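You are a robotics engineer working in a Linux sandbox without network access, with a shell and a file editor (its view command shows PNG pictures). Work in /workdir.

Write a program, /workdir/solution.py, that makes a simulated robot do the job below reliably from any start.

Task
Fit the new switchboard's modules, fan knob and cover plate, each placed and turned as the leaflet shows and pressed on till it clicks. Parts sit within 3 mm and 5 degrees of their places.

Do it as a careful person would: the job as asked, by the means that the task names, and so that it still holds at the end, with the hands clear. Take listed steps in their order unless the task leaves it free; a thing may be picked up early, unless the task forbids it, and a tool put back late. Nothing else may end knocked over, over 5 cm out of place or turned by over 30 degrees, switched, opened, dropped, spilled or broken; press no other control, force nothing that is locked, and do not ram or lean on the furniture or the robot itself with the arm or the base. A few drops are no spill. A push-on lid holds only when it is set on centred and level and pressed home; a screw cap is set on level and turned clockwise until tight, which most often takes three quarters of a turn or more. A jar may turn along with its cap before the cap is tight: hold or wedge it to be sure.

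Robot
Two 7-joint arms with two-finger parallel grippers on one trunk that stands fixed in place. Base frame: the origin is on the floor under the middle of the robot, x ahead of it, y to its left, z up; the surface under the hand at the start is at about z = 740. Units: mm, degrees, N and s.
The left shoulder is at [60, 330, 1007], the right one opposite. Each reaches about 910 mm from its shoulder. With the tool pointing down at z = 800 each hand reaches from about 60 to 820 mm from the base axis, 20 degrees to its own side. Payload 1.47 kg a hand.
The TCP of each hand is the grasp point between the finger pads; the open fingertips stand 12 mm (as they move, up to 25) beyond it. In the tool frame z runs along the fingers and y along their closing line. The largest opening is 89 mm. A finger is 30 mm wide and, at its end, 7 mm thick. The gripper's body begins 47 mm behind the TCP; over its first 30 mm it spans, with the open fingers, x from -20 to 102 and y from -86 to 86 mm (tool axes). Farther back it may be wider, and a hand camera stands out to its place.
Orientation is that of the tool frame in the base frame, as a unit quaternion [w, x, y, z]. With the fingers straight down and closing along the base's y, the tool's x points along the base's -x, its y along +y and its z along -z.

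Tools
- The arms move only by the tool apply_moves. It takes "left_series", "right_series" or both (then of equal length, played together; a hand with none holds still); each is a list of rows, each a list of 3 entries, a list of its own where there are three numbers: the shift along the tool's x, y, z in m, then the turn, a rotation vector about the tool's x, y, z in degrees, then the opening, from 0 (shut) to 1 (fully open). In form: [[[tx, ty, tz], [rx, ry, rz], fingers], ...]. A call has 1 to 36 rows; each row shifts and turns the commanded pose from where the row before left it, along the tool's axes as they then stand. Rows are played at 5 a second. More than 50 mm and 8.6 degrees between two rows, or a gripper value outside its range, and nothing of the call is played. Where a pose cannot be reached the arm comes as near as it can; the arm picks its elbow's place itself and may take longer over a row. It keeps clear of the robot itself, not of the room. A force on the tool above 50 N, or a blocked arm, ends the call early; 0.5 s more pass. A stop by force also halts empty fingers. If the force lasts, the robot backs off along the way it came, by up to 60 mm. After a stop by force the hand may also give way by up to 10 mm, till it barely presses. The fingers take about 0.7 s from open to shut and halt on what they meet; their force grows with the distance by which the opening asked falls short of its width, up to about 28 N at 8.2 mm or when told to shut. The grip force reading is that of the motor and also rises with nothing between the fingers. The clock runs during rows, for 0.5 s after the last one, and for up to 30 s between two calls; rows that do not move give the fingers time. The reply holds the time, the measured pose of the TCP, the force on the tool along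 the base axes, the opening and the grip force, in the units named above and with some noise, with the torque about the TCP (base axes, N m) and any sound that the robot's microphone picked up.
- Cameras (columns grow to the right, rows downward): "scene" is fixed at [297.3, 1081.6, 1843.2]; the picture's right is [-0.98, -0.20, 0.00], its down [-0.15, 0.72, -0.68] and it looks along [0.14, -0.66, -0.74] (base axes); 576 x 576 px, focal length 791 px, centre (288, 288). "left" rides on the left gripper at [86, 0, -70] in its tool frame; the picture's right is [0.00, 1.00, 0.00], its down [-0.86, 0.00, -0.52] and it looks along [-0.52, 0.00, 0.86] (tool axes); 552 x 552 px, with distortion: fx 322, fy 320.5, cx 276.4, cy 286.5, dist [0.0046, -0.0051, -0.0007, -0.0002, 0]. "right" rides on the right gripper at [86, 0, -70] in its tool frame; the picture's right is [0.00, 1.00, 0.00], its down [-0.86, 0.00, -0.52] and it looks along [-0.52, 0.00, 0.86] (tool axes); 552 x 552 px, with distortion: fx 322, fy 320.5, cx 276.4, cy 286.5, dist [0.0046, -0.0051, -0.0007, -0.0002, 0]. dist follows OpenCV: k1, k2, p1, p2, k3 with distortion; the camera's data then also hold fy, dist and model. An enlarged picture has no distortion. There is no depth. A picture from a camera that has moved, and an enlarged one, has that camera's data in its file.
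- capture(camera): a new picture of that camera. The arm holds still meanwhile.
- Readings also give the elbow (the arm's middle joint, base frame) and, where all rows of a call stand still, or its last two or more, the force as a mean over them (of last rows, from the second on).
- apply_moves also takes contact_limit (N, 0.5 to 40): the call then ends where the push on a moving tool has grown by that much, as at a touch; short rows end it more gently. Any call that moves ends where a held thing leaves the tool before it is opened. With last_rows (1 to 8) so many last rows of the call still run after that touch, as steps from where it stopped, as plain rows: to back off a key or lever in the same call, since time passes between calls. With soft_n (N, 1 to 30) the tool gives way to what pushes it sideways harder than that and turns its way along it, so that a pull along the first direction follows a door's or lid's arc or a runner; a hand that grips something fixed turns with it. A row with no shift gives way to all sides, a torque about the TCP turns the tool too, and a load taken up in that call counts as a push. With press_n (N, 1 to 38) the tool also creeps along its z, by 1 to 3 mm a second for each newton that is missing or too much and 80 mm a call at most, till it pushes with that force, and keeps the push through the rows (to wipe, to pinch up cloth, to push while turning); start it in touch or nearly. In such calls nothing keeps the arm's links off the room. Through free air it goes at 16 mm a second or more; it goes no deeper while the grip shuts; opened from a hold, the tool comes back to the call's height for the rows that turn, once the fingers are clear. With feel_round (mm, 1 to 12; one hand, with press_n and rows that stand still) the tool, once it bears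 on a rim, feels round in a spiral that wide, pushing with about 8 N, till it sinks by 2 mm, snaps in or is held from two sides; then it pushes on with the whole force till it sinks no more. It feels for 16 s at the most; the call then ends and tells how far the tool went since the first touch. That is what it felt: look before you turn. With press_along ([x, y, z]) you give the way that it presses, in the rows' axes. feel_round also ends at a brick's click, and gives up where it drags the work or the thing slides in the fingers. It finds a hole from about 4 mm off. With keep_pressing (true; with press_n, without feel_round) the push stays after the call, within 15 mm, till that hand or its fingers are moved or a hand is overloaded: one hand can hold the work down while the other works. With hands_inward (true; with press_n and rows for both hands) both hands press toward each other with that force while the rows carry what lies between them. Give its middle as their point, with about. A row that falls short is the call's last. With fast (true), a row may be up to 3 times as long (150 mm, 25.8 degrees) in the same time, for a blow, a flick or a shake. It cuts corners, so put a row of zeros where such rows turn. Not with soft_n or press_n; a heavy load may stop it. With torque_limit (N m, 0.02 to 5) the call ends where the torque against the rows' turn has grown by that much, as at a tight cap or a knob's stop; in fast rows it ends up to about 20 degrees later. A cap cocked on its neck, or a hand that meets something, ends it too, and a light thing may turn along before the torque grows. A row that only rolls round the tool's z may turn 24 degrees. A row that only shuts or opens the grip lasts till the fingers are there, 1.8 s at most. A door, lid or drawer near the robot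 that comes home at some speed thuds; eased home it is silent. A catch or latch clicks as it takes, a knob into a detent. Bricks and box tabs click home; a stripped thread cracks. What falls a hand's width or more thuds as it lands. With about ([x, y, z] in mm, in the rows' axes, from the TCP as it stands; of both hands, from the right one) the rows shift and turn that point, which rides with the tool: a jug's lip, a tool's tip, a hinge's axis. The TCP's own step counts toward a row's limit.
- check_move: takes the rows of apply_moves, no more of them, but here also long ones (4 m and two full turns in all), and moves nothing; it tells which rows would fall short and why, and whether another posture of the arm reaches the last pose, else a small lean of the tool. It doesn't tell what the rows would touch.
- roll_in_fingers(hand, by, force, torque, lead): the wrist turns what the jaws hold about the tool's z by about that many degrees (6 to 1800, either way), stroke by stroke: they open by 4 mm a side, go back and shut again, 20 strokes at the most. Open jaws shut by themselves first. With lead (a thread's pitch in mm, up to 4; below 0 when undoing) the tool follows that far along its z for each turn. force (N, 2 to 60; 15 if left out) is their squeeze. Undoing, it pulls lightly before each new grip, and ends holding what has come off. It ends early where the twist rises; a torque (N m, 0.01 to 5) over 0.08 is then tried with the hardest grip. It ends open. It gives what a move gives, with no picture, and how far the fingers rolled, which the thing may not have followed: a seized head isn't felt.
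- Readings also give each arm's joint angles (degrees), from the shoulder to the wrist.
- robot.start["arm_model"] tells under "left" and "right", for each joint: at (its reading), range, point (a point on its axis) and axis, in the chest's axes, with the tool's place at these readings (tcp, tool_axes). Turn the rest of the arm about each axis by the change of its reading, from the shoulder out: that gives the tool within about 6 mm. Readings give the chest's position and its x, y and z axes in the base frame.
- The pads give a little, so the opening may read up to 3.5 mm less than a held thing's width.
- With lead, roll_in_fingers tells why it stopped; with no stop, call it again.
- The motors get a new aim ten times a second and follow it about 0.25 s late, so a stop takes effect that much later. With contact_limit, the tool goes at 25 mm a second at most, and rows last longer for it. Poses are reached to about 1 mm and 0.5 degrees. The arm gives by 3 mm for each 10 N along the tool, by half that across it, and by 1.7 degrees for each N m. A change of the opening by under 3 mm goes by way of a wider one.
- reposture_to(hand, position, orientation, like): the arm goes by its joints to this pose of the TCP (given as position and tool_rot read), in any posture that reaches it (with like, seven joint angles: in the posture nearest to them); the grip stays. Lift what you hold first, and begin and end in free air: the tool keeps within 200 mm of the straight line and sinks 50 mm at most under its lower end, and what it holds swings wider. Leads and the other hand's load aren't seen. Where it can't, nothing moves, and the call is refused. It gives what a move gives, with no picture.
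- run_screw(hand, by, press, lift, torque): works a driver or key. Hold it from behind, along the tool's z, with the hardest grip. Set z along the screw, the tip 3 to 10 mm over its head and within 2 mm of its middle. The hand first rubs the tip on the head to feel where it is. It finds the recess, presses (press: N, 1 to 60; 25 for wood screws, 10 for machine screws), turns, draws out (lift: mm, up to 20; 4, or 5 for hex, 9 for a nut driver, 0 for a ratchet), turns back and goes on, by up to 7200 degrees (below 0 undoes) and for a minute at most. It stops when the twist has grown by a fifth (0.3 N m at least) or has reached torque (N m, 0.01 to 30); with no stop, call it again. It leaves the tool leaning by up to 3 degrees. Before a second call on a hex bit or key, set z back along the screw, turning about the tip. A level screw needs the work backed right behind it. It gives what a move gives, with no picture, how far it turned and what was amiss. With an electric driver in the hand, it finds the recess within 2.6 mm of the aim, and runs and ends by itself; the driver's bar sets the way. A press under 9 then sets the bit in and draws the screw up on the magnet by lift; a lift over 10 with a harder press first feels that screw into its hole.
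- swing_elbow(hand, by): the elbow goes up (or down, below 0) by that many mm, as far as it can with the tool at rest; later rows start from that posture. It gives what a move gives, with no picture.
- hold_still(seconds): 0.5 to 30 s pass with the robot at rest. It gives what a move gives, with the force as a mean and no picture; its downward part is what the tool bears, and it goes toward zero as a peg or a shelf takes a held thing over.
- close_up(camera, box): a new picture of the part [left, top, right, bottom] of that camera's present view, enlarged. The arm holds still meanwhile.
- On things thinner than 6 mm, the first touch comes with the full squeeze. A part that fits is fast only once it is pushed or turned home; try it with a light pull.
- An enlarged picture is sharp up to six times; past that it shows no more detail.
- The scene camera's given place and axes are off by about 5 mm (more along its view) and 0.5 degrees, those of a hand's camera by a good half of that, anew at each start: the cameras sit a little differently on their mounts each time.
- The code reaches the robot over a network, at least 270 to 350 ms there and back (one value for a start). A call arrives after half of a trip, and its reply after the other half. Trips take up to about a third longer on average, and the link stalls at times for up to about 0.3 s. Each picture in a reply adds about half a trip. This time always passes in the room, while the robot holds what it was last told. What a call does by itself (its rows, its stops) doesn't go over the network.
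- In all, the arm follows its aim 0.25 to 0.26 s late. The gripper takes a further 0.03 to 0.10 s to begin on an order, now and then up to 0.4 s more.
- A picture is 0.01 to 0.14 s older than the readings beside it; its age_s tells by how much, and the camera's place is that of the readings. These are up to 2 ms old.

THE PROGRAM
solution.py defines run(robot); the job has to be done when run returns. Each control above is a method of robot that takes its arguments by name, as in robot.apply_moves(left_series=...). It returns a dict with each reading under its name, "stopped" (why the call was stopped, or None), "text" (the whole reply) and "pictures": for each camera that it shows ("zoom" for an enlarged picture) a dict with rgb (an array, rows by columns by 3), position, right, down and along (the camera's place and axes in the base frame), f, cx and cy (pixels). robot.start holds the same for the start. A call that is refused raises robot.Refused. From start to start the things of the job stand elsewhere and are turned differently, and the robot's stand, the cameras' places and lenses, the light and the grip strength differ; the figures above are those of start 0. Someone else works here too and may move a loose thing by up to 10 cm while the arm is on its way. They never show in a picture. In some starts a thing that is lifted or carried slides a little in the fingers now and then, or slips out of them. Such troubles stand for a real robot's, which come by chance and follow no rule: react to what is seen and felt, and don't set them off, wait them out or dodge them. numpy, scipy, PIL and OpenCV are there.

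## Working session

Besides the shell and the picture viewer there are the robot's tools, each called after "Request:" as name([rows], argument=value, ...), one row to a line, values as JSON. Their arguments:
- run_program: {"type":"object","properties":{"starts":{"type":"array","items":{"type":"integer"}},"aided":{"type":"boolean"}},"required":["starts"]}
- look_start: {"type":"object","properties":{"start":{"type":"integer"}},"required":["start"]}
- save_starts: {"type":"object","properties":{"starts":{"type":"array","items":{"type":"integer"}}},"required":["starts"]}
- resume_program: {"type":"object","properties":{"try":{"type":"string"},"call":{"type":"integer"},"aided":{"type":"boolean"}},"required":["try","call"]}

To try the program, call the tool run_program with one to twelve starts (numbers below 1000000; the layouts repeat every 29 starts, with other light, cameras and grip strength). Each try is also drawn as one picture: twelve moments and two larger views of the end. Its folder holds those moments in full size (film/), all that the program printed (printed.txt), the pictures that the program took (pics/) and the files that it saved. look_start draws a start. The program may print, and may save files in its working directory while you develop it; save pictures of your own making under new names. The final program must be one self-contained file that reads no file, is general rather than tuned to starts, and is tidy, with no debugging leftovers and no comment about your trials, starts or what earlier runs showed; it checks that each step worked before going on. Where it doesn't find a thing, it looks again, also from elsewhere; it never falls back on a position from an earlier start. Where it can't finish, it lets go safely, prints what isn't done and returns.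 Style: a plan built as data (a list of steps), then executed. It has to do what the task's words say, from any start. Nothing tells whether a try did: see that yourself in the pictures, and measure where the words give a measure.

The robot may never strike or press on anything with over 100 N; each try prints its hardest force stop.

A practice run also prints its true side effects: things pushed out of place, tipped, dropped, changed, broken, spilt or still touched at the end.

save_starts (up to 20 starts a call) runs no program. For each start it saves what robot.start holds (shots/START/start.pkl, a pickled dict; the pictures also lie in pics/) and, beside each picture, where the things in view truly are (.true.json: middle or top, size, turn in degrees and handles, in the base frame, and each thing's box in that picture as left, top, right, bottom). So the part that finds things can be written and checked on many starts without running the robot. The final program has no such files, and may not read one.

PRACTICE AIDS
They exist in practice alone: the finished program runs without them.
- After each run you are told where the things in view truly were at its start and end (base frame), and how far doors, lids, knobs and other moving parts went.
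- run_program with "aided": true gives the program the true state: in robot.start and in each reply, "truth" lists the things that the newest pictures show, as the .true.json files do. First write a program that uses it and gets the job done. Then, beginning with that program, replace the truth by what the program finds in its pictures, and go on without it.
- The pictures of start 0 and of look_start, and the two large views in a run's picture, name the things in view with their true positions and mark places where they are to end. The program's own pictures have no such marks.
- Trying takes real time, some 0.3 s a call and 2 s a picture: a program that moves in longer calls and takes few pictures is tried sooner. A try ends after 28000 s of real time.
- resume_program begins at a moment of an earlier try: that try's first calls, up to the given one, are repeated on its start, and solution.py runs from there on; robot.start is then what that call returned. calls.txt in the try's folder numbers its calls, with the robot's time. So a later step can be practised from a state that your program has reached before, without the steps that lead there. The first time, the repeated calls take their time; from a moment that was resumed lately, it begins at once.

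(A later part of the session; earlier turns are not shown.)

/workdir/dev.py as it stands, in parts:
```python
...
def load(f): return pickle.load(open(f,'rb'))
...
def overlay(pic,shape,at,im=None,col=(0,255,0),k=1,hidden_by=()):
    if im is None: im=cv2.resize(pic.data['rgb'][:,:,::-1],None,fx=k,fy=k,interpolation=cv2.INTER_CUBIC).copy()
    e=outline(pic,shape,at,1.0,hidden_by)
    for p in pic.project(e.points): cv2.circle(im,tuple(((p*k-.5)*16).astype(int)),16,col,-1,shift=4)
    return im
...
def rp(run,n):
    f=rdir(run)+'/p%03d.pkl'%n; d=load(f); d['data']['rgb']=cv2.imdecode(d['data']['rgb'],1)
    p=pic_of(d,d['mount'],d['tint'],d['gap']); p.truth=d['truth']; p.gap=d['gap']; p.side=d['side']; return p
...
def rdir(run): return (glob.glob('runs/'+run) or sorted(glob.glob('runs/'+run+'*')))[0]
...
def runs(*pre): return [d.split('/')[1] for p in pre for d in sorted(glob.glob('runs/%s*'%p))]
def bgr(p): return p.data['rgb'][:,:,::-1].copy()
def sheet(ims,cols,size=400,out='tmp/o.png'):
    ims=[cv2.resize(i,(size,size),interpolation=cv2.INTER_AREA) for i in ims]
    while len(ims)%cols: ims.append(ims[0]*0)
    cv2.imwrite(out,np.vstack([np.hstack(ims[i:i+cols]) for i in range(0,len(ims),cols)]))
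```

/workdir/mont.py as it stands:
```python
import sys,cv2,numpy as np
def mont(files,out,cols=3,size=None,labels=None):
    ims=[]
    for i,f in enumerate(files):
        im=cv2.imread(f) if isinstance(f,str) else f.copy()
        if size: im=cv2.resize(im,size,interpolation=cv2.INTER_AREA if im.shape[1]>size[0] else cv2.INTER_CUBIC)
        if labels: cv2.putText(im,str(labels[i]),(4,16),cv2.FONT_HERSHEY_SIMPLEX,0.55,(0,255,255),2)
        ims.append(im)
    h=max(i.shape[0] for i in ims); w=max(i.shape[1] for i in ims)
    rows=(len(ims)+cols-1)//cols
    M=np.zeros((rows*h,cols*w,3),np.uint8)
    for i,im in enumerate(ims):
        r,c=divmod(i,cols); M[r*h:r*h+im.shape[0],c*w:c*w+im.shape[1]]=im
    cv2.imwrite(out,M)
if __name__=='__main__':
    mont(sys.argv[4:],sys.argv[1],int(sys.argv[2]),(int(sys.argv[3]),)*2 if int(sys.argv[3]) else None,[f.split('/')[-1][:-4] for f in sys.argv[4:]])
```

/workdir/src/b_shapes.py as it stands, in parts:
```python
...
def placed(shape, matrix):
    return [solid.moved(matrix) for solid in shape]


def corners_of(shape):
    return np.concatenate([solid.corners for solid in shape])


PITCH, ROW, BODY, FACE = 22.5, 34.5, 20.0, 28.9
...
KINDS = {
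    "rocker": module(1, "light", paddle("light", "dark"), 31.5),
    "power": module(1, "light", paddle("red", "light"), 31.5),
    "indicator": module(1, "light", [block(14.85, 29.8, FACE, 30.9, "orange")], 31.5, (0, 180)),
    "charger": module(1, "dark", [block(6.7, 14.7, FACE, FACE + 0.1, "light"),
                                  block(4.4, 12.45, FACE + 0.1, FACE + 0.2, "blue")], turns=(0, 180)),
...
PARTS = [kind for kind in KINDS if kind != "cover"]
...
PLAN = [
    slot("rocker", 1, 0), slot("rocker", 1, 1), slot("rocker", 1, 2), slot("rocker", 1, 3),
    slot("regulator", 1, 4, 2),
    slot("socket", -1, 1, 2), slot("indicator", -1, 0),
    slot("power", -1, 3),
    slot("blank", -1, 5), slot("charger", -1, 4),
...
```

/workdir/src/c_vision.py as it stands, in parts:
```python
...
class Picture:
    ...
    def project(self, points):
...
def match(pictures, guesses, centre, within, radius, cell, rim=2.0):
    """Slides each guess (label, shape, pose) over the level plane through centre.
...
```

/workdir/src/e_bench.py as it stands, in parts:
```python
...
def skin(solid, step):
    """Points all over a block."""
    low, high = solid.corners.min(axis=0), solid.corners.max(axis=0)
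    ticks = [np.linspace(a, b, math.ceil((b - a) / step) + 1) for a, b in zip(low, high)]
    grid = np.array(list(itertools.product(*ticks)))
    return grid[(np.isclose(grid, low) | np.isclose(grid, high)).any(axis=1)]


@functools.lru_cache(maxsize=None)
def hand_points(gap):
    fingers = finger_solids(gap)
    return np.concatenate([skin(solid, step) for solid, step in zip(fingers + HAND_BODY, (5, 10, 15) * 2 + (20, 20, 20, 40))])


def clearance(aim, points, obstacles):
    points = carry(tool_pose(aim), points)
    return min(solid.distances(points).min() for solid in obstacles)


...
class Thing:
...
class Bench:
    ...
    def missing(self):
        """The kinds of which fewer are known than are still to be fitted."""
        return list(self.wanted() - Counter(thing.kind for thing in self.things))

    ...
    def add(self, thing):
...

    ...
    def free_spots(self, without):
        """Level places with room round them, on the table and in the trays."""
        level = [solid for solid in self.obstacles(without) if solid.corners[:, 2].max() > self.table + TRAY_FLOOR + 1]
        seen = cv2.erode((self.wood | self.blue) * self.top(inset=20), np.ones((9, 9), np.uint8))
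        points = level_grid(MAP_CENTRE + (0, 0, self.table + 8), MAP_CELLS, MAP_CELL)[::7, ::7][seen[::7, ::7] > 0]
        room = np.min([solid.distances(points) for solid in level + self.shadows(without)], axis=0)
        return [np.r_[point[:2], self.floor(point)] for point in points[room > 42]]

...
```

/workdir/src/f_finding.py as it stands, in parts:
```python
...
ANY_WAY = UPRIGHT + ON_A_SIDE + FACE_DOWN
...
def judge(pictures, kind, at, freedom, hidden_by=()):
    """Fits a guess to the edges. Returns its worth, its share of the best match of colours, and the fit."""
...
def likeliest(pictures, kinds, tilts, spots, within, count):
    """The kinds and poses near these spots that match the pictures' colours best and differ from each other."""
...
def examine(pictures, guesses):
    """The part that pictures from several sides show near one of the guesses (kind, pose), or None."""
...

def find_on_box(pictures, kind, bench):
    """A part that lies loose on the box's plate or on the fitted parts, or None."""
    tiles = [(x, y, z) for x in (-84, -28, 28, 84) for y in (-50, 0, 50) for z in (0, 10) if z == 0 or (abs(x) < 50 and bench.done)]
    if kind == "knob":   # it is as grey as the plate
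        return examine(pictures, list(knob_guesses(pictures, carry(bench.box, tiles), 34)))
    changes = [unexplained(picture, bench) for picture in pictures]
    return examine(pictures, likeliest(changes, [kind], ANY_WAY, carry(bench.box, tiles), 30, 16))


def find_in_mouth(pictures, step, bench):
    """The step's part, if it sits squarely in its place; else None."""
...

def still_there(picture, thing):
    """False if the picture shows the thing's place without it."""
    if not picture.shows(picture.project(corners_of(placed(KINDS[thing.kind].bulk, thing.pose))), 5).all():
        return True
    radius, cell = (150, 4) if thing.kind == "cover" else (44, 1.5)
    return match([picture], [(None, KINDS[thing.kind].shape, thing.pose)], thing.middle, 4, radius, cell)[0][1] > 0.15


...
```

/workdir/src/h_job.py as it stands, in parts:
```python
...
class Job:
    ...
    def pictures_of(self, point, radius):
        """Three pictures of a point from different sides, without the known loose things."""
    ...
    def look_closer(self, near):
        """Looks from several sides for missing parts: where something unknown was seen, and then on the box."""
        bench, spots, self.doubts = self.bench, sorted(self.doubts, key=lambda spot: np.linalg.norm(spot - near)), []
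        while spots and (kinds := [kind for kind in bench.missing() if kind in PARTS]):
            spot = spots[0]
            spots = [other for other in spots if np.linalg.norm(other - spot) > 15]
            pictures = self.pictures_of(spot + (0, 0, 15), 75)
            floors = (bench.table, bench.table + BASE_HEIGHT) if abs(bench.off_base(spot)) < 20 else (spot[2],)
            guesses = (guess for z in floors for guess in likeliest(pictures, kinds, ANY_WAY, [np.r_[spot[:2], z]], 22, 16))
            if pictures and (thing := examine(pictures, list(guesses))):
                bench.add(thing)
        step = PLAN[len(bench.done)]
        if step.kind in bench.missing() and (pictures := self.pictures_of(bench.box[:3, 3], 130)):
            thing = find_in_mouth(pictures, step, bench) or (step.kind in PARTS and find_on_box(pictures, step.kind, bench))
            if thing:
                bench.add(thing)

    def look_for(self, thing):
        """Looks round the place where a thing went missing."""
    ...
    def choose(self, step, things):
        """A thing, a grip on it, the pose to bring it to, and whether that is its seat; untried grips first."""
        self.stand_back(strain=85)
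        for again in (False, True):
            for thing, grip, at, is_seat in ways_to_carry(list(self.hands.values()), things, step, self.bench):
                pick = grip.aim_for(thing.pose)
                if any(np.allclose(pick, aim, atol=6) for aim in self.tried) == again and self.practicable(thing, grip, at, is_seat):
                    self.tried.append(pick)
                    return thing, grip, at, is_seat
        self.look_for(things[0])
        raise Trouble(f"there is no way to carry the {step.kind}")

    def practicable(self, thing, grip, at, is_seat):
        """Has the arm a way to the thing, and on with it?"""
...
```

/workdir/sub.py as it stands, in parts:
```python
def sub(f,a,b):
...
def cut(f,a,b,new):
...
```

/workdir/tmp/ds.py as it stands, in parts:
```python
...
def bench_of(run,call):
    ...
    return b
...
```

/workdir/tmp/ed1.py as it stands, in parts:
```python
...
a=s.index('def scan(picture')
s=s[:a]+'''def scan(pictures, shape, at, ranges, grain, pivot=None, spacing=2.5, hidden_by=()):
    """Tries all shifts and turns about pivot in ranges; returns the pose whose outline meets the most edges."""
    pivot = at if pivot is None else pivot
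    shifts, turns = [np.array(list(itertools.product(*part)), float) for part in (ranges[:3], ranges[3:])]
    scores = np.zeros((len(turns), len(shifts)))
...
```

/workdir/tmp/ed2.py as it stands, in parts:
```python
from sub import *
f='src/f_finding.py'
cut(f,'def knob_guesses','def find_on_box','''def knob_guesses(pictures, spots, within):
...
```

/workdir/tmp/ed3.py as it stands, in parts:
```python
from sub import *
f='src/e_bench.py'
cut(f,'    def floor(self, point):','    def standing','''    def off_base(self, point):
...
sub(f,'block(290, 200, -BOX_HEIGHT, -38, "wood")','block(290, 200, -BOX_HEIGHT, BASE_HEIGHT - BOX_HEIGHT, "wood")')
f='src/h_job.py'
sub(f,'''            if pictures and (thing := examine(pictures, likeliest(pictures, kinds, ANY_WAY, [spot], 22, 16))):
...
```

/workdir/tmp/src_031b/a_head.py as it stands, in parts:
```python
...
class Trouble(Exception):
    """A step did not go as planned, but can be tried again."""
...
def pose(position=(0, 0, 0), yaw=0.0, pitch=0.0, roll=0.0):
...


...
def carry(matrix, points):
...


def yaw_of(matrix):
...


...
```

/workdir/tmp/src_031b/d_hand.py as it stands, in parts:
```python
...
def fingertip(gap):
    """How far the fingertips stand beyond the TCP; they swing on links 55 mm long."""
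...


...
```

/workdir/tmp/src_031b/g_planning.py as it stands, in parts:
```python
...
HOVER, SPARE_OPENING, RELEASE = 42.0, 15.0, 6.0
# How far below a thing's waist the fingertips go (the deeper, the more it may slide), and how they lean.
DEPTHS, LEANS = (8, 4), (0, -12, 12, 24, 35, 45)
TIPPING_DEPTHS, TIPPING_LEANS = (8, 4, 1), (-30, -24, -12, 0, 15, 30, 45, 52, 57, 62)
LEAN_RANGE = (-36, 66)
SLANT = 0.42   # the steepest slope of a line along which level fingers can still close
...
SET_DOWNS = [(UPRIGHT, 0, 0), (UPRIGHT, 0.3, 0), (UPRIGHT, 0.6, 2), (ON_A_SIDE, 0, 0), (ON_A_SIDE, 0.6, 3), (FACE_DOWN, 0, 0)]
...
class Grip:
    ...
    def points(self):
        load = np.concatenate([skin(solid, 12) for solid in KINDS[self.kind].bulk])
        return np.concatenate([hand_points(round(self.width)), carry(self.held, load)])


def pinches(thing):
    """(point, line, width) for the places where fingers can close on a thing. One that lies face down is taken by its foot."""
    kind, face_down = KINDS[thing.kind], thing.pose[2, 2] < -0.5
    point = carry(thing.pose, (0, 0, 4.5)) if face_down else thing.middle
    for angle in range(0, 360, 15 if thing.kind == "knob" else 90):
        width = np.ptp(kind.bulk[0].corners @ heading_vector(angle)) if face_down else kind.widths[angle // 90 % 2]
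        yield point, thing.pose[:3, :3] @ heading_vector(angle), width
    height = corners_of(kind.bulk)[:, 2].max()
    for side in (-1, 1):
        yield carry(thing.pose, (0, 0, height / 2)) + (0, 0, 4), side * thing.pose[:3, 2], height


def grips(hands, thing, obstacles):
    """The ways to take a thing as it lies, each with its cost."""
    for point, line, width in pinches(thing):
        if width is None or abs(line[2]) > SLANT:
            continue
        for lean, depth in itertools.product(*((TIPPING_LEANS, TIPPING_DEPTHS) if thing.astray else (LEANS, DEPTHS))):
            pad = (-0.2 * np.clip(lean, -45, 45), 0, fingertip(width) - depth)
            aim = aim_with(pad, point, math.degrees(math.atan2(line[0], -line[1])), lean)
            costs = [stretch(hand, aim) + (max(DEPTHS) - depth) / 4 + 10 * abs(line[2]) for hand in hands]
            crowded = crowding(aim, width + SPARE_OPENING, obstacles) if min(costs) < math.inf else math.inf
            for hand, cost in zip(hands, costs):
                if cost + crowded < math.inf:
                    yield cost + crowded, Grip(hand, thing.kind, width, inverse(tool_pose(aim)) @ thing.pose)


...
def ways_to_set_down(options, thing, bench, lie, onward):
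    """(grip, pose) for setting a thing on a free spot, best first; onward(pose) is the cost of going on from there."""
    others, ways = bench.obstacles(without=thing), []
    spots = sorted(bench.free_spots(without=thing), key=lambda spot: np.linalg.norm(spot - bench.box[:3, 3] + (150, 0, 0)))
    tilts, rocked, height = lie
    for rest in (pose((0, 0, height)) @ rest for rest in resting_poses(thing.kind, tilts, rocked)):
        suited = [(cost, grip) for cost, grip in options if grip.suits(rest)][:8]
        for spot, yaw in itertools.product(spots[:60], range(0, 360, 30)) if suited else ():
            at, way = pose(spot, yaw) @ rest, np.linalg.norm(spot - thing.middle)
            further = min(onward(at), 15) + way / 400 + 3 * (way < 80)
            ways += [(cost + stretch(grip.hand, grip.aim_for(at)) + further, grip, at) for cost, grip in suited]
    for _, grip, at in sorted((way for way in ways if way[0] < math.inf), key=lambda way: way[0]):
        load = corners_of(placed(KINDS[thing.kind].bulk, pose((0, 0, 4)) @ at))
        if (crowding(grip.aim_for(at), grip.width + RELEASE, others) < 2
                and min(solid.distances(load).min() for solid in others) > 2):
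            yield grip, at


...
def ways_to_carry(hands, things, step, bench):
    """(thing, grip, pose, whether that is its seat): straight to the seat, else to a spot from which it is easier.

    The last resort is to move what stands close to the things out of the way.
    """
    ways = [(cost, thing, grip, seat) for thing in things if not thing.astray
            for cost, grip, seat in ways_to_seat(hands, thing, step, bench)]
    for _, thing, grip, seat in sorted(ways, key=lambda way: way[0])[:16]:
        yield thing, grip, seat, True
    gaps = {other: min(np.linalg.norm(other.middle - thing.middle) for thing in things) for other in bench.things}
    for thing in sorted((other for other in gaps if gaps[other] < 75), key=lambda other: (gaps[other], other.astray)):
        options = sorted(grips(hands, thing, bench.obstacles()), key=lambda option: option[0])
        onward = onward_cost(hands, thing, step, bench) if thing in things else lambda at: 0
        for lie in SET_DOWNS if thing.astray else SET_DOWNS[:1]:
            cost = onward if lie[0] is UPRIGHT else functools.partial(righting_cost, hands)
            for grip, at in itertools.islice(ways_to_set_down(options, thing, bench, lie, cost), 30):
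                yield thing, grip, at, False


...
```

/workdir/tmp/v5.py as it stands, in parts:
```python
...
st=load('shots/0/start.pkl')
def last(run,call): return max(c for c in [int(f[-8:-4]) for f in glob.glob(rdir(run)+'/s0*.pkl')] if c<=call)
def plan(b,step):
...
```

```bash
cd /workdir && cat > tmp/ed4.py <<'E'
from sub import *
f='src/g_planning.py'
sub(f,'''        for lean, depth in itertools.product(*((TIPPING_LEANS, TIPPING_DEPTHS) if thing.astray else (LEANS, DEPTHS))):
            pad = (-0.2 * np.clip(lean, -45, 45), 0, fingertip(width) - depth)
''','''        for lean, depth, aside in itertools.product(*(AWKWARD_GRIPS if thing.astray else PLAIN_GRIPS)):
            pad = (np.clip(aside - 0.2 * lean, -9, 9), 0, fingertip(width) - depth)
''')
sub(f,'(max(DEPTHS) - depth) / 4 + 10','(8 - depth + abs(aside)) / 4 + 10')
cut(f,'# How far below a thing','LEAN_RANGE','''# How the fingers lean, how far below a thing's waist their tips go, and how far off their middle they hold it.
PLAIN_GRIPS = (0, -12, 12, 24, 35, 45), (8, 4), (0,)
AWKWARD_GRIPS = (-30, -24, -12, 0, 15, 30, 45, 52, 57, 62), (8, 4, 1), (0, -8, 8)
''')
f='src/h_job.py'
sub(f,'''        self.look_for(things[0])
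        raise Trouble(f"there is no way''','''        self.look_for(things[0])
        for thing in self.bench.things:
            thing.astray |= thing.kind == step.kind != "cover"
        raise Trouble(f"there is no way''')
E
./py tmp/ed4.py; grep -n "DEPTHS\|LEANS" src/*.py; cat >> tmp/v5.py <<'E'
    P=[rp('031_start357',n) for n in (65,66,67)]; spot=np.array([586,-177,756.])
    G=likeliest(P,['knob'],ANY_WAY,[spot],22,16)
    for k,at in G: print(carry(at,(0,0,7.5)),at[2,2])
    examine(P,G)
    for w,sh,f,kd in examine.last[:6]: print(w,sh,f.support,carry(f.pose,(0,0,7.5)),f.pose[2,2])
    w,sh,f=judge(P,'knob',pose((586,-175,772.5),0,180),(3,3,2,5,5,6)); print(w,sh,f.support,carry(f.pose,(0,0,7.5)),f.pose[2,2])
E
./py tmp/v5.py
```

```text
-9.230139843301686
[ 584.65 -170.46  763.94] 145.75495888050887 0.8128905 0.5440251572327044 -0.9125060067731282
[('knob', array([ 585., -170.,  764.]), array([ 0.3 , -0.28, -0.91]), True, 126)]

   kno r w26 [ 580. -189.  789.   74.   62.]>[ 465. -167.  773.  -75.  -31.] t105
   kno l w26 [ 464. -123.  776.  -90.   62.]>[ 449.  -68.  773. -150.  -25.] t18
   kno r w26 [462. -61. 768. 120.  -0.]>[648. -87. 831.  -1.  -0.] t0 14s
[719.   102.   756.06] [717.71  86.79 756.15] (np.float64(204.805751953125), np.float32(0.859189))
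[('knob', array([718.,  87., 767.]), array([0., 0., 1.]), False, 0)]
 NOWAY 3s
[('knob', array([718.,  86., 768.]), array([-0.,  0.,  1.]), True, 4)]

   kno l w26 [726.  86. 785.   3.   0.]>[ 462.   72.  768. -105.    0.] t0
   kno l w26 [464.  80. 768. -90.   0.]>[664.  20. 831.  -0.   0.] t0 7s
[ 584.5 -172.5  763.4] -1.0
[ 584.5 -172.5  763.4] -1.0
[ 584.5 -172.5  763.4] -1.0
[ 584.5 -172.5  763.4] -1.0
[ 584.5 -172.5  763.4] -1.0
[ 584.5 -172.5  763.4] -1.0
[ 584.5 -172.5  763.4] -1.0
[ 586.08 -174.08  769.92] 0.12186934340514749
[ 586.08 -174.08  769.92] 0.12186934340514749
[ 584.5 -172.5  763.5] 1.0
[ 586.   -175.62  769.92] 0.12186934340514749
[ 586.   -175.62  769.92] 0.12186934340514749
[ 584.5 -172.5  763.5] 1.0
[ 584.5 -172.5  763.5] 1.0
[ 584.5 -172.5  763.5] 1.0
[ 584.5 -172.5  763.5] 1.0
143.71180405644694 0.79330134 0.5345911949685535 [ 584.28 -171.84  767.11] -0.906242076924812
139.85069567133502 0.76498836 0.5251572327044025 [ 583.72 -173.58  766.77] -0.9611270018302281
137.24135182934407 0.7696478 0.5188679245283019 [ 583.74 -173.48  766.78] -0.9601592077669298
132.11994848030125 0.74645275 0.4968553459119497 [ 583.46 -173.49  766.54] -0.9550816517303068
125.99758717954468 0.76374036 0.4702194357366771 [ 586.8  -172.66  766.52] -0.9488139421416676
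97.83135612571881 0.71827054 0.4298245614035088 [ 587.09 -175.42  766.79] -0.952170435053784
84.54825926805985 0.7551447 0.30618892508143325 [ 585.47 -174.61  766.03] -0.9999690763969481
```

```bash
cd /workdir && cat > tmp/v6.py <<'E'
from dev import *
P=[rp('031_start357',n) for n in (65,66,67)]
T=[t for t in P[-1].truth if 'knob' in t['name']][0]; print(T)
w,sh,f=judge(P,'knob',pose((586,-175,772.5),0,180),(3,3,2,5,5,6))
ims=[]
for p in P:
    im=overlay(p,KINDS['knob'].shape,f.pose,k=2); c=(p.project(np.array([586,-175,765.]))*2).astype(int); ims.append(im[max(c[1]-200,0):c[1]+200,max(c[0]-200,0):c[0]+200])
for n in range(1,400):
    if os.path.exists(rdir('031_start344')+'/p%03d.pkl'%n) if (os:=__import__('os')) else 0:
        d=load(rdir('031_start344')+'/p%03d.pkl'%n)
        if 317<=d['call']<=350: print(n,d['call'],d['side'],end='; ')
sheet(ims,3,400)
E
sed -i '1a import os' tmp/v6.py; sed -i 's/ if (os:=__import__(.os.)) else 0//' tmp/v6.py; ./py tmp/v6.py; ./lg 031_start344 315 380 170 | head -30
```

```text
{'name': 'fan knob', 'centre': [586.0, -175.0, 765.0], 'size': [27.0, 27.0, 15.0], 'yaw': 121.0, 'tilt': 180, 'foot_top_z': [758.0, 773.0]}
52 317 left; 53 321 left; 54 322 left; 55 323 left; 56 324 left; 57 327 left; 58 330 left; 59 333 left; 60 339 left; 61 340 left; 62 341 left; 63 344 left; 64 345 left; 65 346 left; 66 347 left; 67 348 left; 68 349 left; 69 350 left; 317 681.2 DROP cover from [639. 108. 858.] ([609.0, 185.0, 781.0], 11.0, 31) 
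317 681.2 move l stop to [654.4 90.4 859.2 10.4 0.1] off [-15.8 18.1 -1.2 0.2 -0.1] F [-0.2 -0.4 -0.3] gap 0.1 [[21.9, 35.0, -1.2, 86.4, 0.7, 58.7, 31.1]]
318 683.7 LOOK FOR cover [638.6 108.5 865. ]
322 687.0 identify p54 [548. 160. 740.] None [565.3 145.8 740.4] y100.0 t0.0 blank w78 sh0.40 sup0.56 | err [-28.7 30.8 -33.6] y90.0 tilt0
323 687.0 identify p55 [541. 202. 740.] None [537.8 206.9 740.3] y-179.5 t0.0 knob w-123 sh-0.54 sup0.21 | err [-79.2 157.9 -63.2] y-9.5 tilt0
324 687.0 identify p56 [689. 266. 740.] None [692.8 282.9 740.6] y-87.8 t0.0 indicator w-171 sh-0.24 sup0.28 | err [-11.2 147.9 -33.4] y-97.8 tilt0
333 711.8 in mouth [57, 58, 59] None None
Trying again: the cover slipped from the fingers.
335 716.7 wound left [19. -48. -36. 144. -26. 64. -1.]
336 718.4 unwound left [-7. -39. -16. 145. -6. 58. -19.]
340 722.2 identify p61 [543. 204. 740.] None [534.3 211.9 740.5] y172.3 t0.0 knob w-151 sh-0.45 sup0.14 | err [-82.7 162.9 -63. ] y-17.7 tilt0
341 722.2 identify p62 [549. 167. 740.] None [541.3 156.4 740.2] y-79.7 t0.0 knob w29 sh0.57 sup0.28 | err [-75.7 107.4 -63.3] y90.3 tilt0
345 732.5 cover p64 None 
346 732.5 cover p65 None 
347 732.5 identify p66 [506. 68. 740.] None [525.3 49.1 740.7] y165.4 t0.0 indicator w-157 sh0.10 sup0.09 | err [-178.7 -85.9 -33.3] y155.4 tilt0
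348 732.5 identify p67 [549. 191. 740.] None [543.8 181.1 740.8] y6.0 t0.0 knob w-78 sh0.46 sup0.31 | err [-73.2 132.1 -62.7] y176.0 tilt0
349 732.5 identify p68 [725. 218. 740.] None [731.3 206. 739.9] y13.0 t0.0 charger w-97 sh-0.11 sup0.44 | err [115.3 87. -34.1] y-177.0 tilt0
350 732.5 identify p69 [651. 201. 740.] None [659.7 204.7 739.9] y99.4 t0.0 knob w-99 sh-0.61 sup0.37 | err [42.7 155.7 -63.6] y-90.6 tilt0
351 732.5 identify p70 [602. 191. 740.] None [592.2 191.4 740.1] y-75.8 t0.0 knob w-143 sh-0.74 sup0.22 | err [-24.8 142.4 -63.4] y94.2 tilt0
352 732.5 identify p71 [542. 208. 740.] None [559.1 193.3 740.5] y-79.3 t0.0 charger w-78 sh0.14 sup0.37 | err [-56.9 74.3 -33.5] y90.7 tilt0
369 774.7 cover p76 None 
370 774.7 identify p77 [558. 156. 740.] None [576.2 139.8 740.3] y95.6 t0.0 blank w45 sh0.11 sup0.61 | err [-17.8 24.8 -33.7] y85.6 tilt0
374 784.2 cover p79 None 
375 784.2 identify p80 [547. 202. 740.] None [544. 196. 740.2] y91.2 t0.0 knob w-104 sh0.22 sup0.26 | err [-73. 147. -63.3] y-98.8 tilt0
376 784.2 identify p81 [722. 216. 740.] None [729.1 202.7 740.2] y-173.4 t0.0 charger w-95 sh0.12 sup0.39 | err [113.1 83.7 -33.8] y-3.4 tilt0
377 784.2 identify p82 [551. 154. 740.] None [535.6 134.6 740.7] y-78.8 t0.0 knob w-8 sh0.36 sup0.18 | err [-81.4 85.6 -62.8] y91.2 tilt0
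378 784.2 identify p83 [725. 196. 740.] None [727. 212. 740.2] y99.2 t0.0 knob w-68 sh-0.14 sup0.30 | err [110. 163. -63.3] y-90.8 tilt0
379 784.2 identify p84 [584. 160. 740.] None [603.6 142. 740.2] y91.1 t0.0 blank w-61 sh0.27 sup0.27 | err [9.6 27. -33.8] y81.1 tilt0
380 784.2 identify p85 [620. 167. 740.] None [640.1 147.9 740.2] y90.2 t0.0 blank w-21 sh0.36 sup0.33 | err [46.1 32.9 -33.8] y80.2 tilt0
```

View /workdir/tmp/o.png

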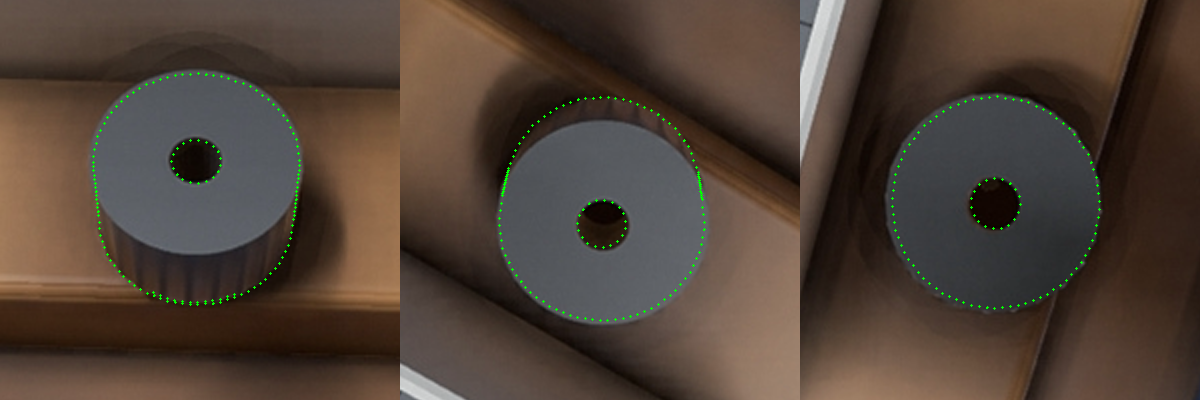

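```bash
cd /workdir && cat > tmp/v7.py <<'E'
from dev import *
P=[rp('031_start344',n) for n in (53,57,58,59,60,63,64,75)]
print([t for t in P[-1].truth if 'cover' in t['name'] or 'grid' in t['name']])
sheet([bgr(p) for p in P],4,300)
E
./py tmp/v7.py
```

```text
[{'name': 'grid box', 'centre': [655.0, 91.0, 767.0], 'size': [290.0, 200.0, 54.0], 'yaw': -170.0, 'tilt': 0, 'foot_top_z': [740.0, 794.0]}, {'name': 'cover plate', 'centre': [609.0, 185.0, 781.0], 'size': [225.0, 147.0, 8.0], 'yaw': 11.0, 'tilt': 31, 'foot_top_z': [740.0, 822.0]}, {'name': 'cover tray', 'centre': [664.0, 403.0, 746.0], 'size': [260.0, 190.0, 12.0], 'yaw': -86.0, 'tilt': 0, 'foot_top_z': [740.0, 752.0]}]
```

View /workdir/tmp/o.png

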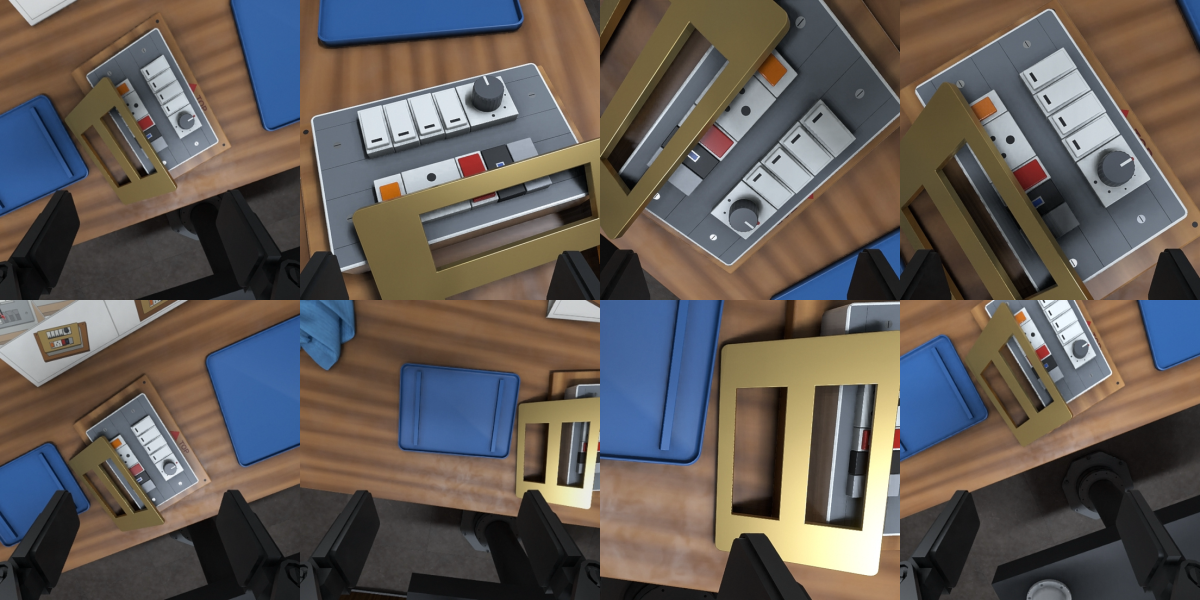

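```bash
cd /workdir && cat > tmp/slips.py <<'E'
import glob,re
for d in sorted(glob.glob('runs/02[1-9]_*')+glob.glob('runs/03*_*')):
    try: L=open(d+'/printed.txt').read().splitlines()
    except: continue
    ev=[];drop=False;step=None;lifts=0;t=0
    for l in L:
        if ' STEP ' in l: step=l.split()[-2]
        if ' grip 0 gap' in l and float(l.split('gap')[1].split()[0])>10: lifts+=1
        m=re.match(r'\s*\d+\s+([\d.]+) ',l)
        if m: t=float(m.group(1))
        if 'DROP' in l or 'SHOTS' in l: drop=True
        if 'slipped' in l or 'turned in' in l:
            if not drop: ev.append((step,l.split()[3],lifts,t))
            drop=False
    if ev: print(d[5:],ev,'of',lifts)
print(len(glob.glob('runs/02[1-9]_*')+glob.glob('runs/03*_*')))
E
python3 tmp/slips.py
```

```text
024_start224 [('5', 'socket', 7, 406.1)] of 15
024_start227 [('4', 'regulator', 7, 387.6)] of 11
029_start284 [('6', 'indicator', 8, 521.2)] of 15
029_start293 [('6', 'indicator', 9, 546.2)] of 15
030_start300 [('10', 'knob', 14, 925.3), ('10', 'knob', 21, 1473.9)] of 31
030_start303 [('4', 'regulator', 8, 536.9)] of 20
030_start326 [('9', 'charger', 11, 659.0)] of 15
031_start362 [('0', 'rocker', 1, 170.6), ('2', 'rocker', 4, 325.8)] of 14
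90
```

```bash
cd /workdir && cat > tmp/ed5.py <<'E'
from sub import *
f='src/f_finding.py'
sub(f,'''def still_there(''','''def find_leaning_cover(pictures, box):
    """The cover, if it lies on the box or leans against it; else None."""
    shape, matches = KINDS["cover"].shape, []
    tilts = [(0, 0)] + [tilt for side in (-1, 1) for tilt in ((side * 18, 0), (0, side * 15), (0, side * 32))]
    for x, y, z in itertools.product((-110, 0, 110), (-90, 0, 90), (-20, 0, 20)):
        centre = carry(box, (x, y, z))
        guesses = [(None, shape, pose(centre, yaw, *tilt)) for yaw in range(0, 180, 12) for tilt in tilts]
        matches += match(pictures, guesses, centre, 60, radius=170, cell=7, rim=14)[:2]
    fits = [refine(pictures, shape, at, (15, 15, 15, 12, 12, 8), (16, 12, 8, 5, 3, 2, 1.2), spacing=4)
            for _, _, _, at in sorted(matches, key=lambda entry: -entry[0])[:12]]
    fit = max(fits, key=lambda fit: fit.evidence)
    return Thing("cover", fit.pose, astray=True) if fit.support > 0.5 and fit.evidence > 50 else None


def still_there(''')
E
./py tmp/ed5.py; cat > tmp/v8.py <<'E'
import sys; sys.path.insert(0,'tmp')
from ds import *
def last(run,call): return max(c for c in [int(f[-8:-4]) for f in glob.glob(rdir(run)+'/s0*.pkl')] if c<=call)
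run='031_start344'; b=bench_of(run,last(run,317))
S=[eval(l[l.index('['):l.index(']')+1]) for l in open(rdir(run)+'/printed.txt') if 'in mouth [' in l][-3:]; print(S)
_r=refine
def refine(*a,**k):
    f=_r(*a,**k); print('    ',carry(a[2],(0,0,4)).round(),'->',carry(f.pose,(0,0,4)).round(1),'y%.0f t%.0f sup%.2f ev%.0f'%(yaw_of(f.pose),math.degrees(math.acos(f.pose[2,2])),f.support,f.evidence)); return f
import dev; dev.refine=refine
for ns in S[:2]:
    P=[rp(run,n) for n in ns]; t0=time.process_time(); t=find_leaning_cover(P,b.box); print(ns,t and t.middle,time.process_time()-t0)
E
./py tmp/v8.py
```

```text
[[57, 58, 59], [88, 89, 90], [120, 121, 122]]
     [603. 181. 777.] -> [608.2 185.  781.4] y11 t31 sup0.81 ev536
     [604. 187. 778.] -> [608.2 185.  781.4] y11 t31 sup0.81 ev537
     [593. 182. 777.] -> [608.2 185.  781.3] y11 t31 sup0.81 ev536
     [774. 250. 777.] -> [785.  223.4 788.4] y12 t23 sup0.39 ev-72
     [775. 256. 778.] -> [785.4 223.2 788.3] y12 t22 sup0.37 ev-88
     [768. 255. 798.] -> [786.  222.8 788.6] y12 t21 sup0.40 ev-65
     [768. 256. 798.] -> [785.3 223.4 789.1] y13 t23 sup0.40 ev-68
     [590. 241. 798.] -> [607.1 217.5 806. ] y-2 t77 sup0.09 ev-268
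     [596. 181. 797.] -> [608.1 185.  781.4] y11 t31 sup0.81 ev537
     [594. 185. 777.] -> [608.4 188.8 771.8] y10 t32 sup0.29 ev-384
     [769. 239. 817.] -> [777.2 252.4 767.8] y13 t29 sup0.41 ev-37
     [761. 247. 818.] -> [777.6 252.5 765.4] y12 t28 sup0.44 ev-27
[57, 58, 59] [607.86 186.53 783.93] 32.942754234
     [603. 181. 777.] -> [608.1 185.  781. ] y11 t31 sup0.93 ev829
     [604. 187. 778.] -> [608.1 185.  781. ] y11 t31 sup0.93 ev829
     [774. 250. 777.] -> [783.9 224.3 783. ] y13 t22 sup0.39 ev-67
     [762. 255. 778.] -> [783.  224.8 782.6] y13 t21 sup0.37 ev-79
     [593. 182. 777.] -> [608.1 185.  781. ] y11 t31 sup0.93 ev829
     [782. 235. 798.] -> [783.6 224.9 784.2] y13 t22 sup0.41 ev-57
     [768. 255. 798.] -> [783.1 225.1 784.9] y13 t21 sup0.42 ev-48
     [768. 247. 818.] -> [779.2 244.3 776.7] y13 t26 sup0.38 ev-56
     [775. 234. 818.] -> [784.7 224.5 788.8] y13 t23 sup0.42 ev-48
     [590. 241. 798.] -> [594.7 245.8 790.2] y12 t12 sup0.34 ev-132
     [467. 223. 778.] -> [464.1 189.2 761.4] y103 t33 sup0.57 ev33
     [474. 222. 798.] -> [478.5 211.3 796.4] y102 t29 sup0.44 ev-16
[88, 89, 90] [607.8  186.52 783.54] 34.937912323000006
```

```bash
cd /workdir && cat > tmp/ed6.py <<'E'
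from sub import *
f='src/f_finding.py'
sub(f,'fit.support > 0.5 and fit.evidence > 50','fit.support > 0.6 and fit.evidence > 200')
f='src/g_planning.py'
sub(f,'''    height = corners_of(kind.bulk)[:, 2].max()
    for side in (-1, 1):
        yield carry(thing.pose, (0, 0, height / 2)) + (0, 0, 4), side * thing.pose[:3, 2], height
''','''    height = corners_of(kind.bulk)[:, 2].max()
    for side in (-1, 1):
        yield carry(thing.pose, (0, 0, height / 2)) + (0, 0, 4), side * thing.pose[:3, 2], height
        if thing.kind == "cover" and thing.astray:   # by an end, with one finger in a window
            for x, y in itertools.product((-90.5, 90.5), (-ROW, ROW)):
                yield carry(thing.pose, (x, y, kind.waist)), side * thing.pose[:3, 0], 44.0
''')
sub(f,'''        load = corners_of(placed(KINDS[thing.kind].bulk, pose((0, 0, 4)) @ at))
''','''        load = carry(pose((0, 0, 4)) @ at, bulk_points(thing.kind))
''')
sub(f,'''        load = np.concatenate([skin(solid, 12) for solid in KINDS[self.kind].bulk])
        return np.concatenate([hand_points(round(self.width)), carry(self.held, load)])
''','''        return np.concatenate([hand_points(round(self.width)), carry(self.held, bulk_points(self.kind))])
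''')
sub(f,'''        for lie in SET_DOWNS if thing.astray else SET_DOWNS[:1]:
''','''        for lie in SET_DOWNS if thing.astray and thing.kind in PARTS else SET_DOWNS[:1]:
''')
f='src/e_bench.py'
sub(f,'''def clearance(aim''','''@functools.lru_cache(maxsize=None)
def bulk_points(kind):
    return np.concatenate([skin(solid, 12) for solid in KINDS[kind].bulk])


def clearance(aim''')
sub(f,'''        """Level places with room round them, on the table and in the trays."""''','''        """Level places with room for a thing, on the table and in the trays."""''')
sub(f,'points[room > 42]]','points[room > (42 if without.kind in PARTS else 80)]]')
f='src/h_job.py'
sub(f,'''        if step.kind in bench.missing() and (pictures := self.pictures_of(bench.box[:3, 3], 130)):
            thing = find_in_mouth(pictures, step, bench) or (step.kind in PARTS and find_on_box(pictures, step.kind, bench))
            if thing:
                bench.add(thing)
''','''        if step.kind in bench.missing() and (pictures := self.pictures_of(bench.box[:3, 3], 130 if step.kind in PARTS else 180)):
            if thing := find_in_mouth(pictures, step, bench) or find_on_box(pictures, step.kind, bench):
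                bench.add(thing)
''')
sub(f,'thing.astray |= thing.kind == step.kind != "cover"','thing.astray |= thing.kind == step.kind')
f='src/f_finding.py'
s=open(f).read()
i=s.index('def find_leaning_cover'); j=s.index('def still_there'); fn=s[i:j]; s=s[:i]+s[j:]
s=s.replace('def find_on_box(',fn+'def find_on_box(')
s=s.replace('''    """A part that lies loose on the box's plate or on the fitted parts, or None."""
''','''    """A part that lies loose on the box's plate or on the fitted parts, or None."""
    if kind == "cover":
        return find_leaning_cover(pictures, bench.box)
''')
open(f,'w').write(s)
E
./py tmp/ed6.py; cat > tmp/v9.py <<'E'
import sys; sys.path.insert(0,'tmp')
from v5 import *
run='031_start344'; b=bench_of(run,last(run,317)); b.things=[]
P=[rp(run,n) for n in (57,58,59)]
at=refine(P,KINDS['cover'].shape,pose((603,181,773),11,0,31),(15, 15, 15, 12, 12, 8), (16, 12, 8, 5, 3, 2, 1.2), spacing=4)
if at.support<.6: at=refine(P,KINDS['cover'].shape,pose((603,181,773),11,0,-31),(15, 15, 15, 12, 12, 8), (16, 12, 8, 5, 3, 2, 1.2), spacing=4)
print(at.support); b.add(Thing('cover',at.pose,True)); print(len(b.free_spots(b.things[0]))); plan(b,PLAN[11])
import random; random.seed(1)
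for run in runs('031','030')[::2]:
    S=sorted(int(f[-8:-4]) for f in glob.glob(rdir(run)+'/s0*.pkl')); b=bench_of(run,S[-1]); b.things=[]; b.done=PLAN[:11]
    side=random.choice((-1,1)); x=random.uniform(-70,70)
    if random.random()<.6: at=b.box@pose((x,side*90,-13),0,0,-side*31)@pose((0,0,-4))
    else: at=b.box@pose((side*135,x/2,-19),0,side*17,0)@pose((0,0,-4))
    b.add(Thing('cover',at,True)); print(run,len(b.free_spots(b.things[0])),end=' '); plan(b,PLAN[11])
E
./py tmp/v9.py
```

```text
0.8101851851851852
115
[('cover', array([608., 187., 784.]), array([ 0.  , -0.52,  0.86]), True, 396)]

   cov l w44 [690. 237. 789. 101. -24.]>[491. 213. 769.   0.   7.] t0
   cov l w23 [464. 304. 768.  90.   0.]>[655.  91. 822.  10.   0.] t0 5s
031_start340 119 [('cover', array([699., 148., 777.]), array([0.29, 0.  , 0.96]), True, 126)]

   cov l w23 [699. 150. 798. -90.  15.]>[492. 104. 768. -90.  -2.] t0
   cov r w23 [492. 108. 768.  90.   0.]>[492.  24. 768.  90.   0.] t0
   cov r w23 [492.  24. 768.  90.   0.]>[492. 108. 768.  90.   0.] t0
   cov l w23 [492. 108. 768. -90.  -0.]>[492.  24. 768. -90.  -0.] t0
   cov l w23 [492.  24. 768. -90.  -0.]>[492. 108. 768. -90.  -0.] t0
   cov r w23 [492. 108. 768.  90.   0.]>[492.  24. 768.  90.   0.] t0
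   cov r w23 [492.  24. 768.  90.   0.]>[492. 108. 768.  90.   0.] t0 20s
031_start343 138 [('cover', array([599.,  36., 784.]), array([0.  , 0.52, 0.86]), True, 378)]

   cov l w44 [565. -56. 786.   2.  45.]>[462. -66. 768.  -0.  14.] t0
   cov r w23 [492.  24. 768.  90.   0.]>[492. 108. 768.  90.   0.] t0
   cov r w23 [492. 108. 768.  90.   0.]>[492.  24. 768.  90.   0.] t0
   cov l w23 [492.  24. 768. -90.  -0.]>[492. 108. 768. -90.  -0.] t0
   cov l w23 [492. 108. 768. -90.  -0.]>[492.  24. 768. -90.  -0.] t0
   cov r w23 [492.  24. 768.  90.   0.]>[492. 108. 768.  90.   0.] t0
   cov r w23 [492. 108. 768.  90.   0.]>[492.  24. 768.  90.   0.] t0 20s
031_start346 170 [('cover', array([670.,  62., 785.]), array([ 0.  , -0.52,  0.86]), True, 46)]

   cov l w44 [706. 153. 790.   1.  -0.]>[718. 422. 770.   0.  31.] t0
   cov l w23 [688. 332. 768.  90.   0.]>[578.  57. 824. -89.   0.] t0 6s
031_start352 106 [('cover', array([783., 198., 786.]), array([0.  , 0.52, 0.86]), True, 102)]

   cov l w44 [690. 226. 791.  94. -24.]>[589. 565. 769. -30.   7.] t0
   cov l w23 [520. 500. 769.  60.  -0.]>[520. 584. 769.  30.  -0.] t0
   cov l w23 [520. 584. 769.  30.  -0.]>[520. 500. 769.  60.  -0.] t0
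   cov l w23 [520. 500. 769.  60.  -0.]>[520. 584. 769.  30.  -0.] t0
   cov l w23 [520. 584. 769.  30.  -0.]>[520. 500. 769.  60.  -0.] t0
   cov l w23 [520. 500. 769.  60.  -0.]>[520. 584. 769.  30.  -0.] t0
   cov l w23 [520. 584. 769.  30.  -0.]>[520. 500. 769.  60.  -0.] t0 16s
031_start357 151 [('cover', array([ 608., -177.,  778.]), array([-0.29,  0.  ,  0.96]), True, 155)]

   cov r w23 [ 608. -180.  799.   89.   15.]>[ 604. -344.  772.  -90.   -2.] t0
   cov r w23 [ 604. -340.  772.  -90.    0.]>[614. -42. 822.  89.   0.] t0 5s
031_start362 132 [('cover', array([538.,  39., 785.]), array([0.  , 0.52, 0.86]), True, 448)]

   cov l w44 [501. 130. 788.  -0.  45.]>[406. 142. 768.   0.  14.] t0
   cov l w23 [436.  52. 768. -90.  -0.]>[630.  66. 824. -90.  -0.] t0 5s
030_start300 149 [('cover', array([549.,  94., 784.]), array([0.  , 0.52, 0.86]), True, 370)]

   cov l w44 [512. 185. 786.  -0.  45.]>[406. 198. 768.   0.  14.] t0
   cov l w23 [436. 108. 768. -90.  -0.]>[640. 107. 822. -90.  -0.] t0 4s
030_start305 145 [('cover', array([780., 140., 784.]), array([ 0.  , -0.52,  0.86]), True, 30)]

   cov l w44 [756. 229. 824.   2.  -0.]>[453. 226. 770.  -0.  31.] t0
   cov l w23 [492. 136. 768. -90.  -0.]>[690.  71. 822. -88.  -0.] t0 3s
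030_start311 114 [('cover', array([601., -49., 785.]), array([0.  , 0.52, 0.86]), True, 441)]

   cov l w44 [ 623. -140.  823.   -0.   45.]>[ 531. -122.  769.   -0.   14.] t0
   cov r w23 [492. -32. 768.  90.   0.]>[492.  80. 768.  90.   0.] t0
   cov r w23 [492.  80. 768.  90.   0.]>[492. -32. 768.  90.   0.] t0
   cov l w23 [492. -32. 768. -90.  -0.]>[492.  80. 768. -90.  -0.] t0
   cov l w23 [492.  80. 768. -90.  -0.]>[492. -32. 768. -90.  -0.] t0
   cov r w23 [492. -32. 768.  90.   0.]>[492.  80. 768.  90.   0.] t0
   cov r w23 [492.  80. 768.  90.   0.]>[492. -32. 768.  90.   0.] t0 19s
030_start316 154 [('cover', array([ 636., -175.,  778.]), array([0.29, 0.  , 0.96]), True, 336)]

   cov r w23 [ 637. -178.  800.   92.   15.]>[ 660. -336.  772.   90.   -2.] t0
   cov r w23 [ 660. -340.  772.  -90.    0.]>[665. -38. 823.  92.   0.] t0 5s
030_start326 97 [('cover', array([816.,  69., 779.]), array([0.29, 0.  , 0.96]), True, 15)]

   cov l w44 [727.  99. 828. -87.  -0.]>[498. 489. 769. -30.  -0.] t0
   cov l w23 [576. 556. 769.  60.  -0.]>[679.  80. 823.   3.  -0.] t0 4s
```

```bash
cd /workdir && cat > tmp/ed7.py <<'E'
from sub import *
f='src/g_planning.py'
sub(f,'''AWKWARD_GRIPS = (''','''COVER_GRIPS = (0, -12, 12, 24, 35, 45), (8, 4, 1), (0,)
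AWKWARD_GRIPS = (''')
sub(f,'''    for point, line, width in pinches(thing):
''','''    choices = AWKWARD_GRIPS if thing.astray else COVER_GRIPS if thing.kind == "cover" else PLAIN_GRIPS
    for point, line, width in pinches(thing):
''')
sub(f,'itertools.product(*(AWKWARD_GRIPS if thing.astray else PLAIN_GRIPS))','itertools.product(*choices)')
E
./py tmp/ed7.py; ./py tmp/v9.py | grep -v "^$" | cut -c1-100
```

```text
0.8101851851851852
115
[('cover', array([608., 187., 784.]), array([ 0.  , -0.52,  0.86]), True, 396)]
   cov l w44 [690. 237. 789. 101. -24.]>[491. 213. 769.   0.   7.] t0
   cov l w23 [464. 304. 771.  90.   0.]>[655.  91. 825.  10.   0.] t0 5s
031_start340 119 [('cover', array([699., 148., 777.]), array([0.29, 0.  , 0.96]), True, 126)]
   cov l w23 [699. 150. 798. -90.  15.]>[492. 104. 768. -90.  -2.] t0
   cov l w23 [492. 111. 771. -90.  12.]>[693.  14. 824. -90.  12.] t0 4s
031_start343 138 [('cover', array([599.,  36., 784.]), array([0.  , 0.52, 0.86]), True, 378)]
   cov l w44 [565. -56. 786.   2.  45.]>[462. -66. 768.  -0.  14.] t0
   cov l w23 [492.  27. 771. -90.  12.]>[692.   7. 825. -88.  12.] t0 5s
031_start346 170 [('cover', array([670.,  62., 785.]), array([ 0.  , -0.52,  0.86]), True, 46)]
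   cov l w44 [706. 153. 790.   1.  -0.]>[718. 422. 770.   0.  31.] t0
   cov l w23 [688. 332. 771.  90.   0.]>[578.  57. 827. -89.   0.] t0 5s
031_start352 106 [('cover', array([783., 198., 786.]), array([0.  , 0.52, 0.86]), True, 102)]
   cov l w44 [690. 226. 791.  94. -24.]>[589. 565. 769. -30.   7.] t0
   cov l w23 [519. 498. 772.  60.  12.]>[731. 103. 827.   4.  12.] t0 3s
031_start357 151 [('cover', array([ 608., -177.,  778.]), array([-0.29,  0.  ,  0.96]), True, 155)]
   cov r w23 [ 608. -180.  799.   89.   15.]>[ 604. -344.  772.  -90.   -2.] t0
   cov r w23 [ 604. -340.  775.  -90.    0.]>[614. -42. 825.  89.   0.] t0 6s
031_start362 132 [('cover', array([538.,  39., 785.]), array([0.  , 0.52, 0.86]), True, 448)]
   cov l w44 [501. 130. 788.  -0.  45.]>[406. 142. 768.   0.  14.] t0
   cov l w23 [436.  52. 771. -90.  -0.]>[630.  66. 827. -90.  -0.] t0 5s
030_start300 149 [('cover', array([549.,  94., 784.]), array([0.  , 0.52, 0.86]), True, 370)]
   cov l w44 [512. 185. 786.  -0.  45.]>[406. 198. 768.   0.  14.] t0
   cov l w23 [436. 108. 771. -90.  -0.]>[640. 107. 825. -90.  -0.] t0 5s
030_start305 145 [('cover', array([780., 140., 784.]), array([ 0.  , -0.52,  0.86]), True, 30)]
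   cov l w44 [756. 229. 824.   2.  -0.]>[453. 226. 770.  -0.  31.] t0
   cov l w23 [492. 136. 771. -90.  -0.]>[690.  71. 825. -88.  -0.] t0 3s
030_start311 114 [('cover', array([601., -49., 785.]), array([0.  , 0.52, 0.86]), True, 441)]
   cov l w44 [ 623. -140.  823.   -0.   45.]>[ 531. -122.  769.   -0.   14.] t0
   cov l w23 [492. -29. 771. -90.  12.]>[693.  14. 826. -90.  12.] t0 4s
030_start316 154 [('cover', array([ 636., -175.,  778.]), array([0.29, 0.  , 0.96]), True, 336)]
   cov r w23 [ 637. -178.  800.   92.   15.]>[ 660. -336.  772.   90.   -2.] t0
   cov r w23 [ 660. -340.  775.  -90.    0.]>[665. -38. 826.  92.   0.] t0 5s
030_start326 97 [('cover', array([816.,  69., 779.]), array([0.29, 0.  , 0.96]), True, 15)]
   cov l w44 [727.  99. 828. -87.  -0.]>[498. 489. 769. -30.  -0.] t0
   cov l w23 [576. 556. 772.  60.  -0.]>[679.  80. 826.   3.  -0.] t0 4s
```

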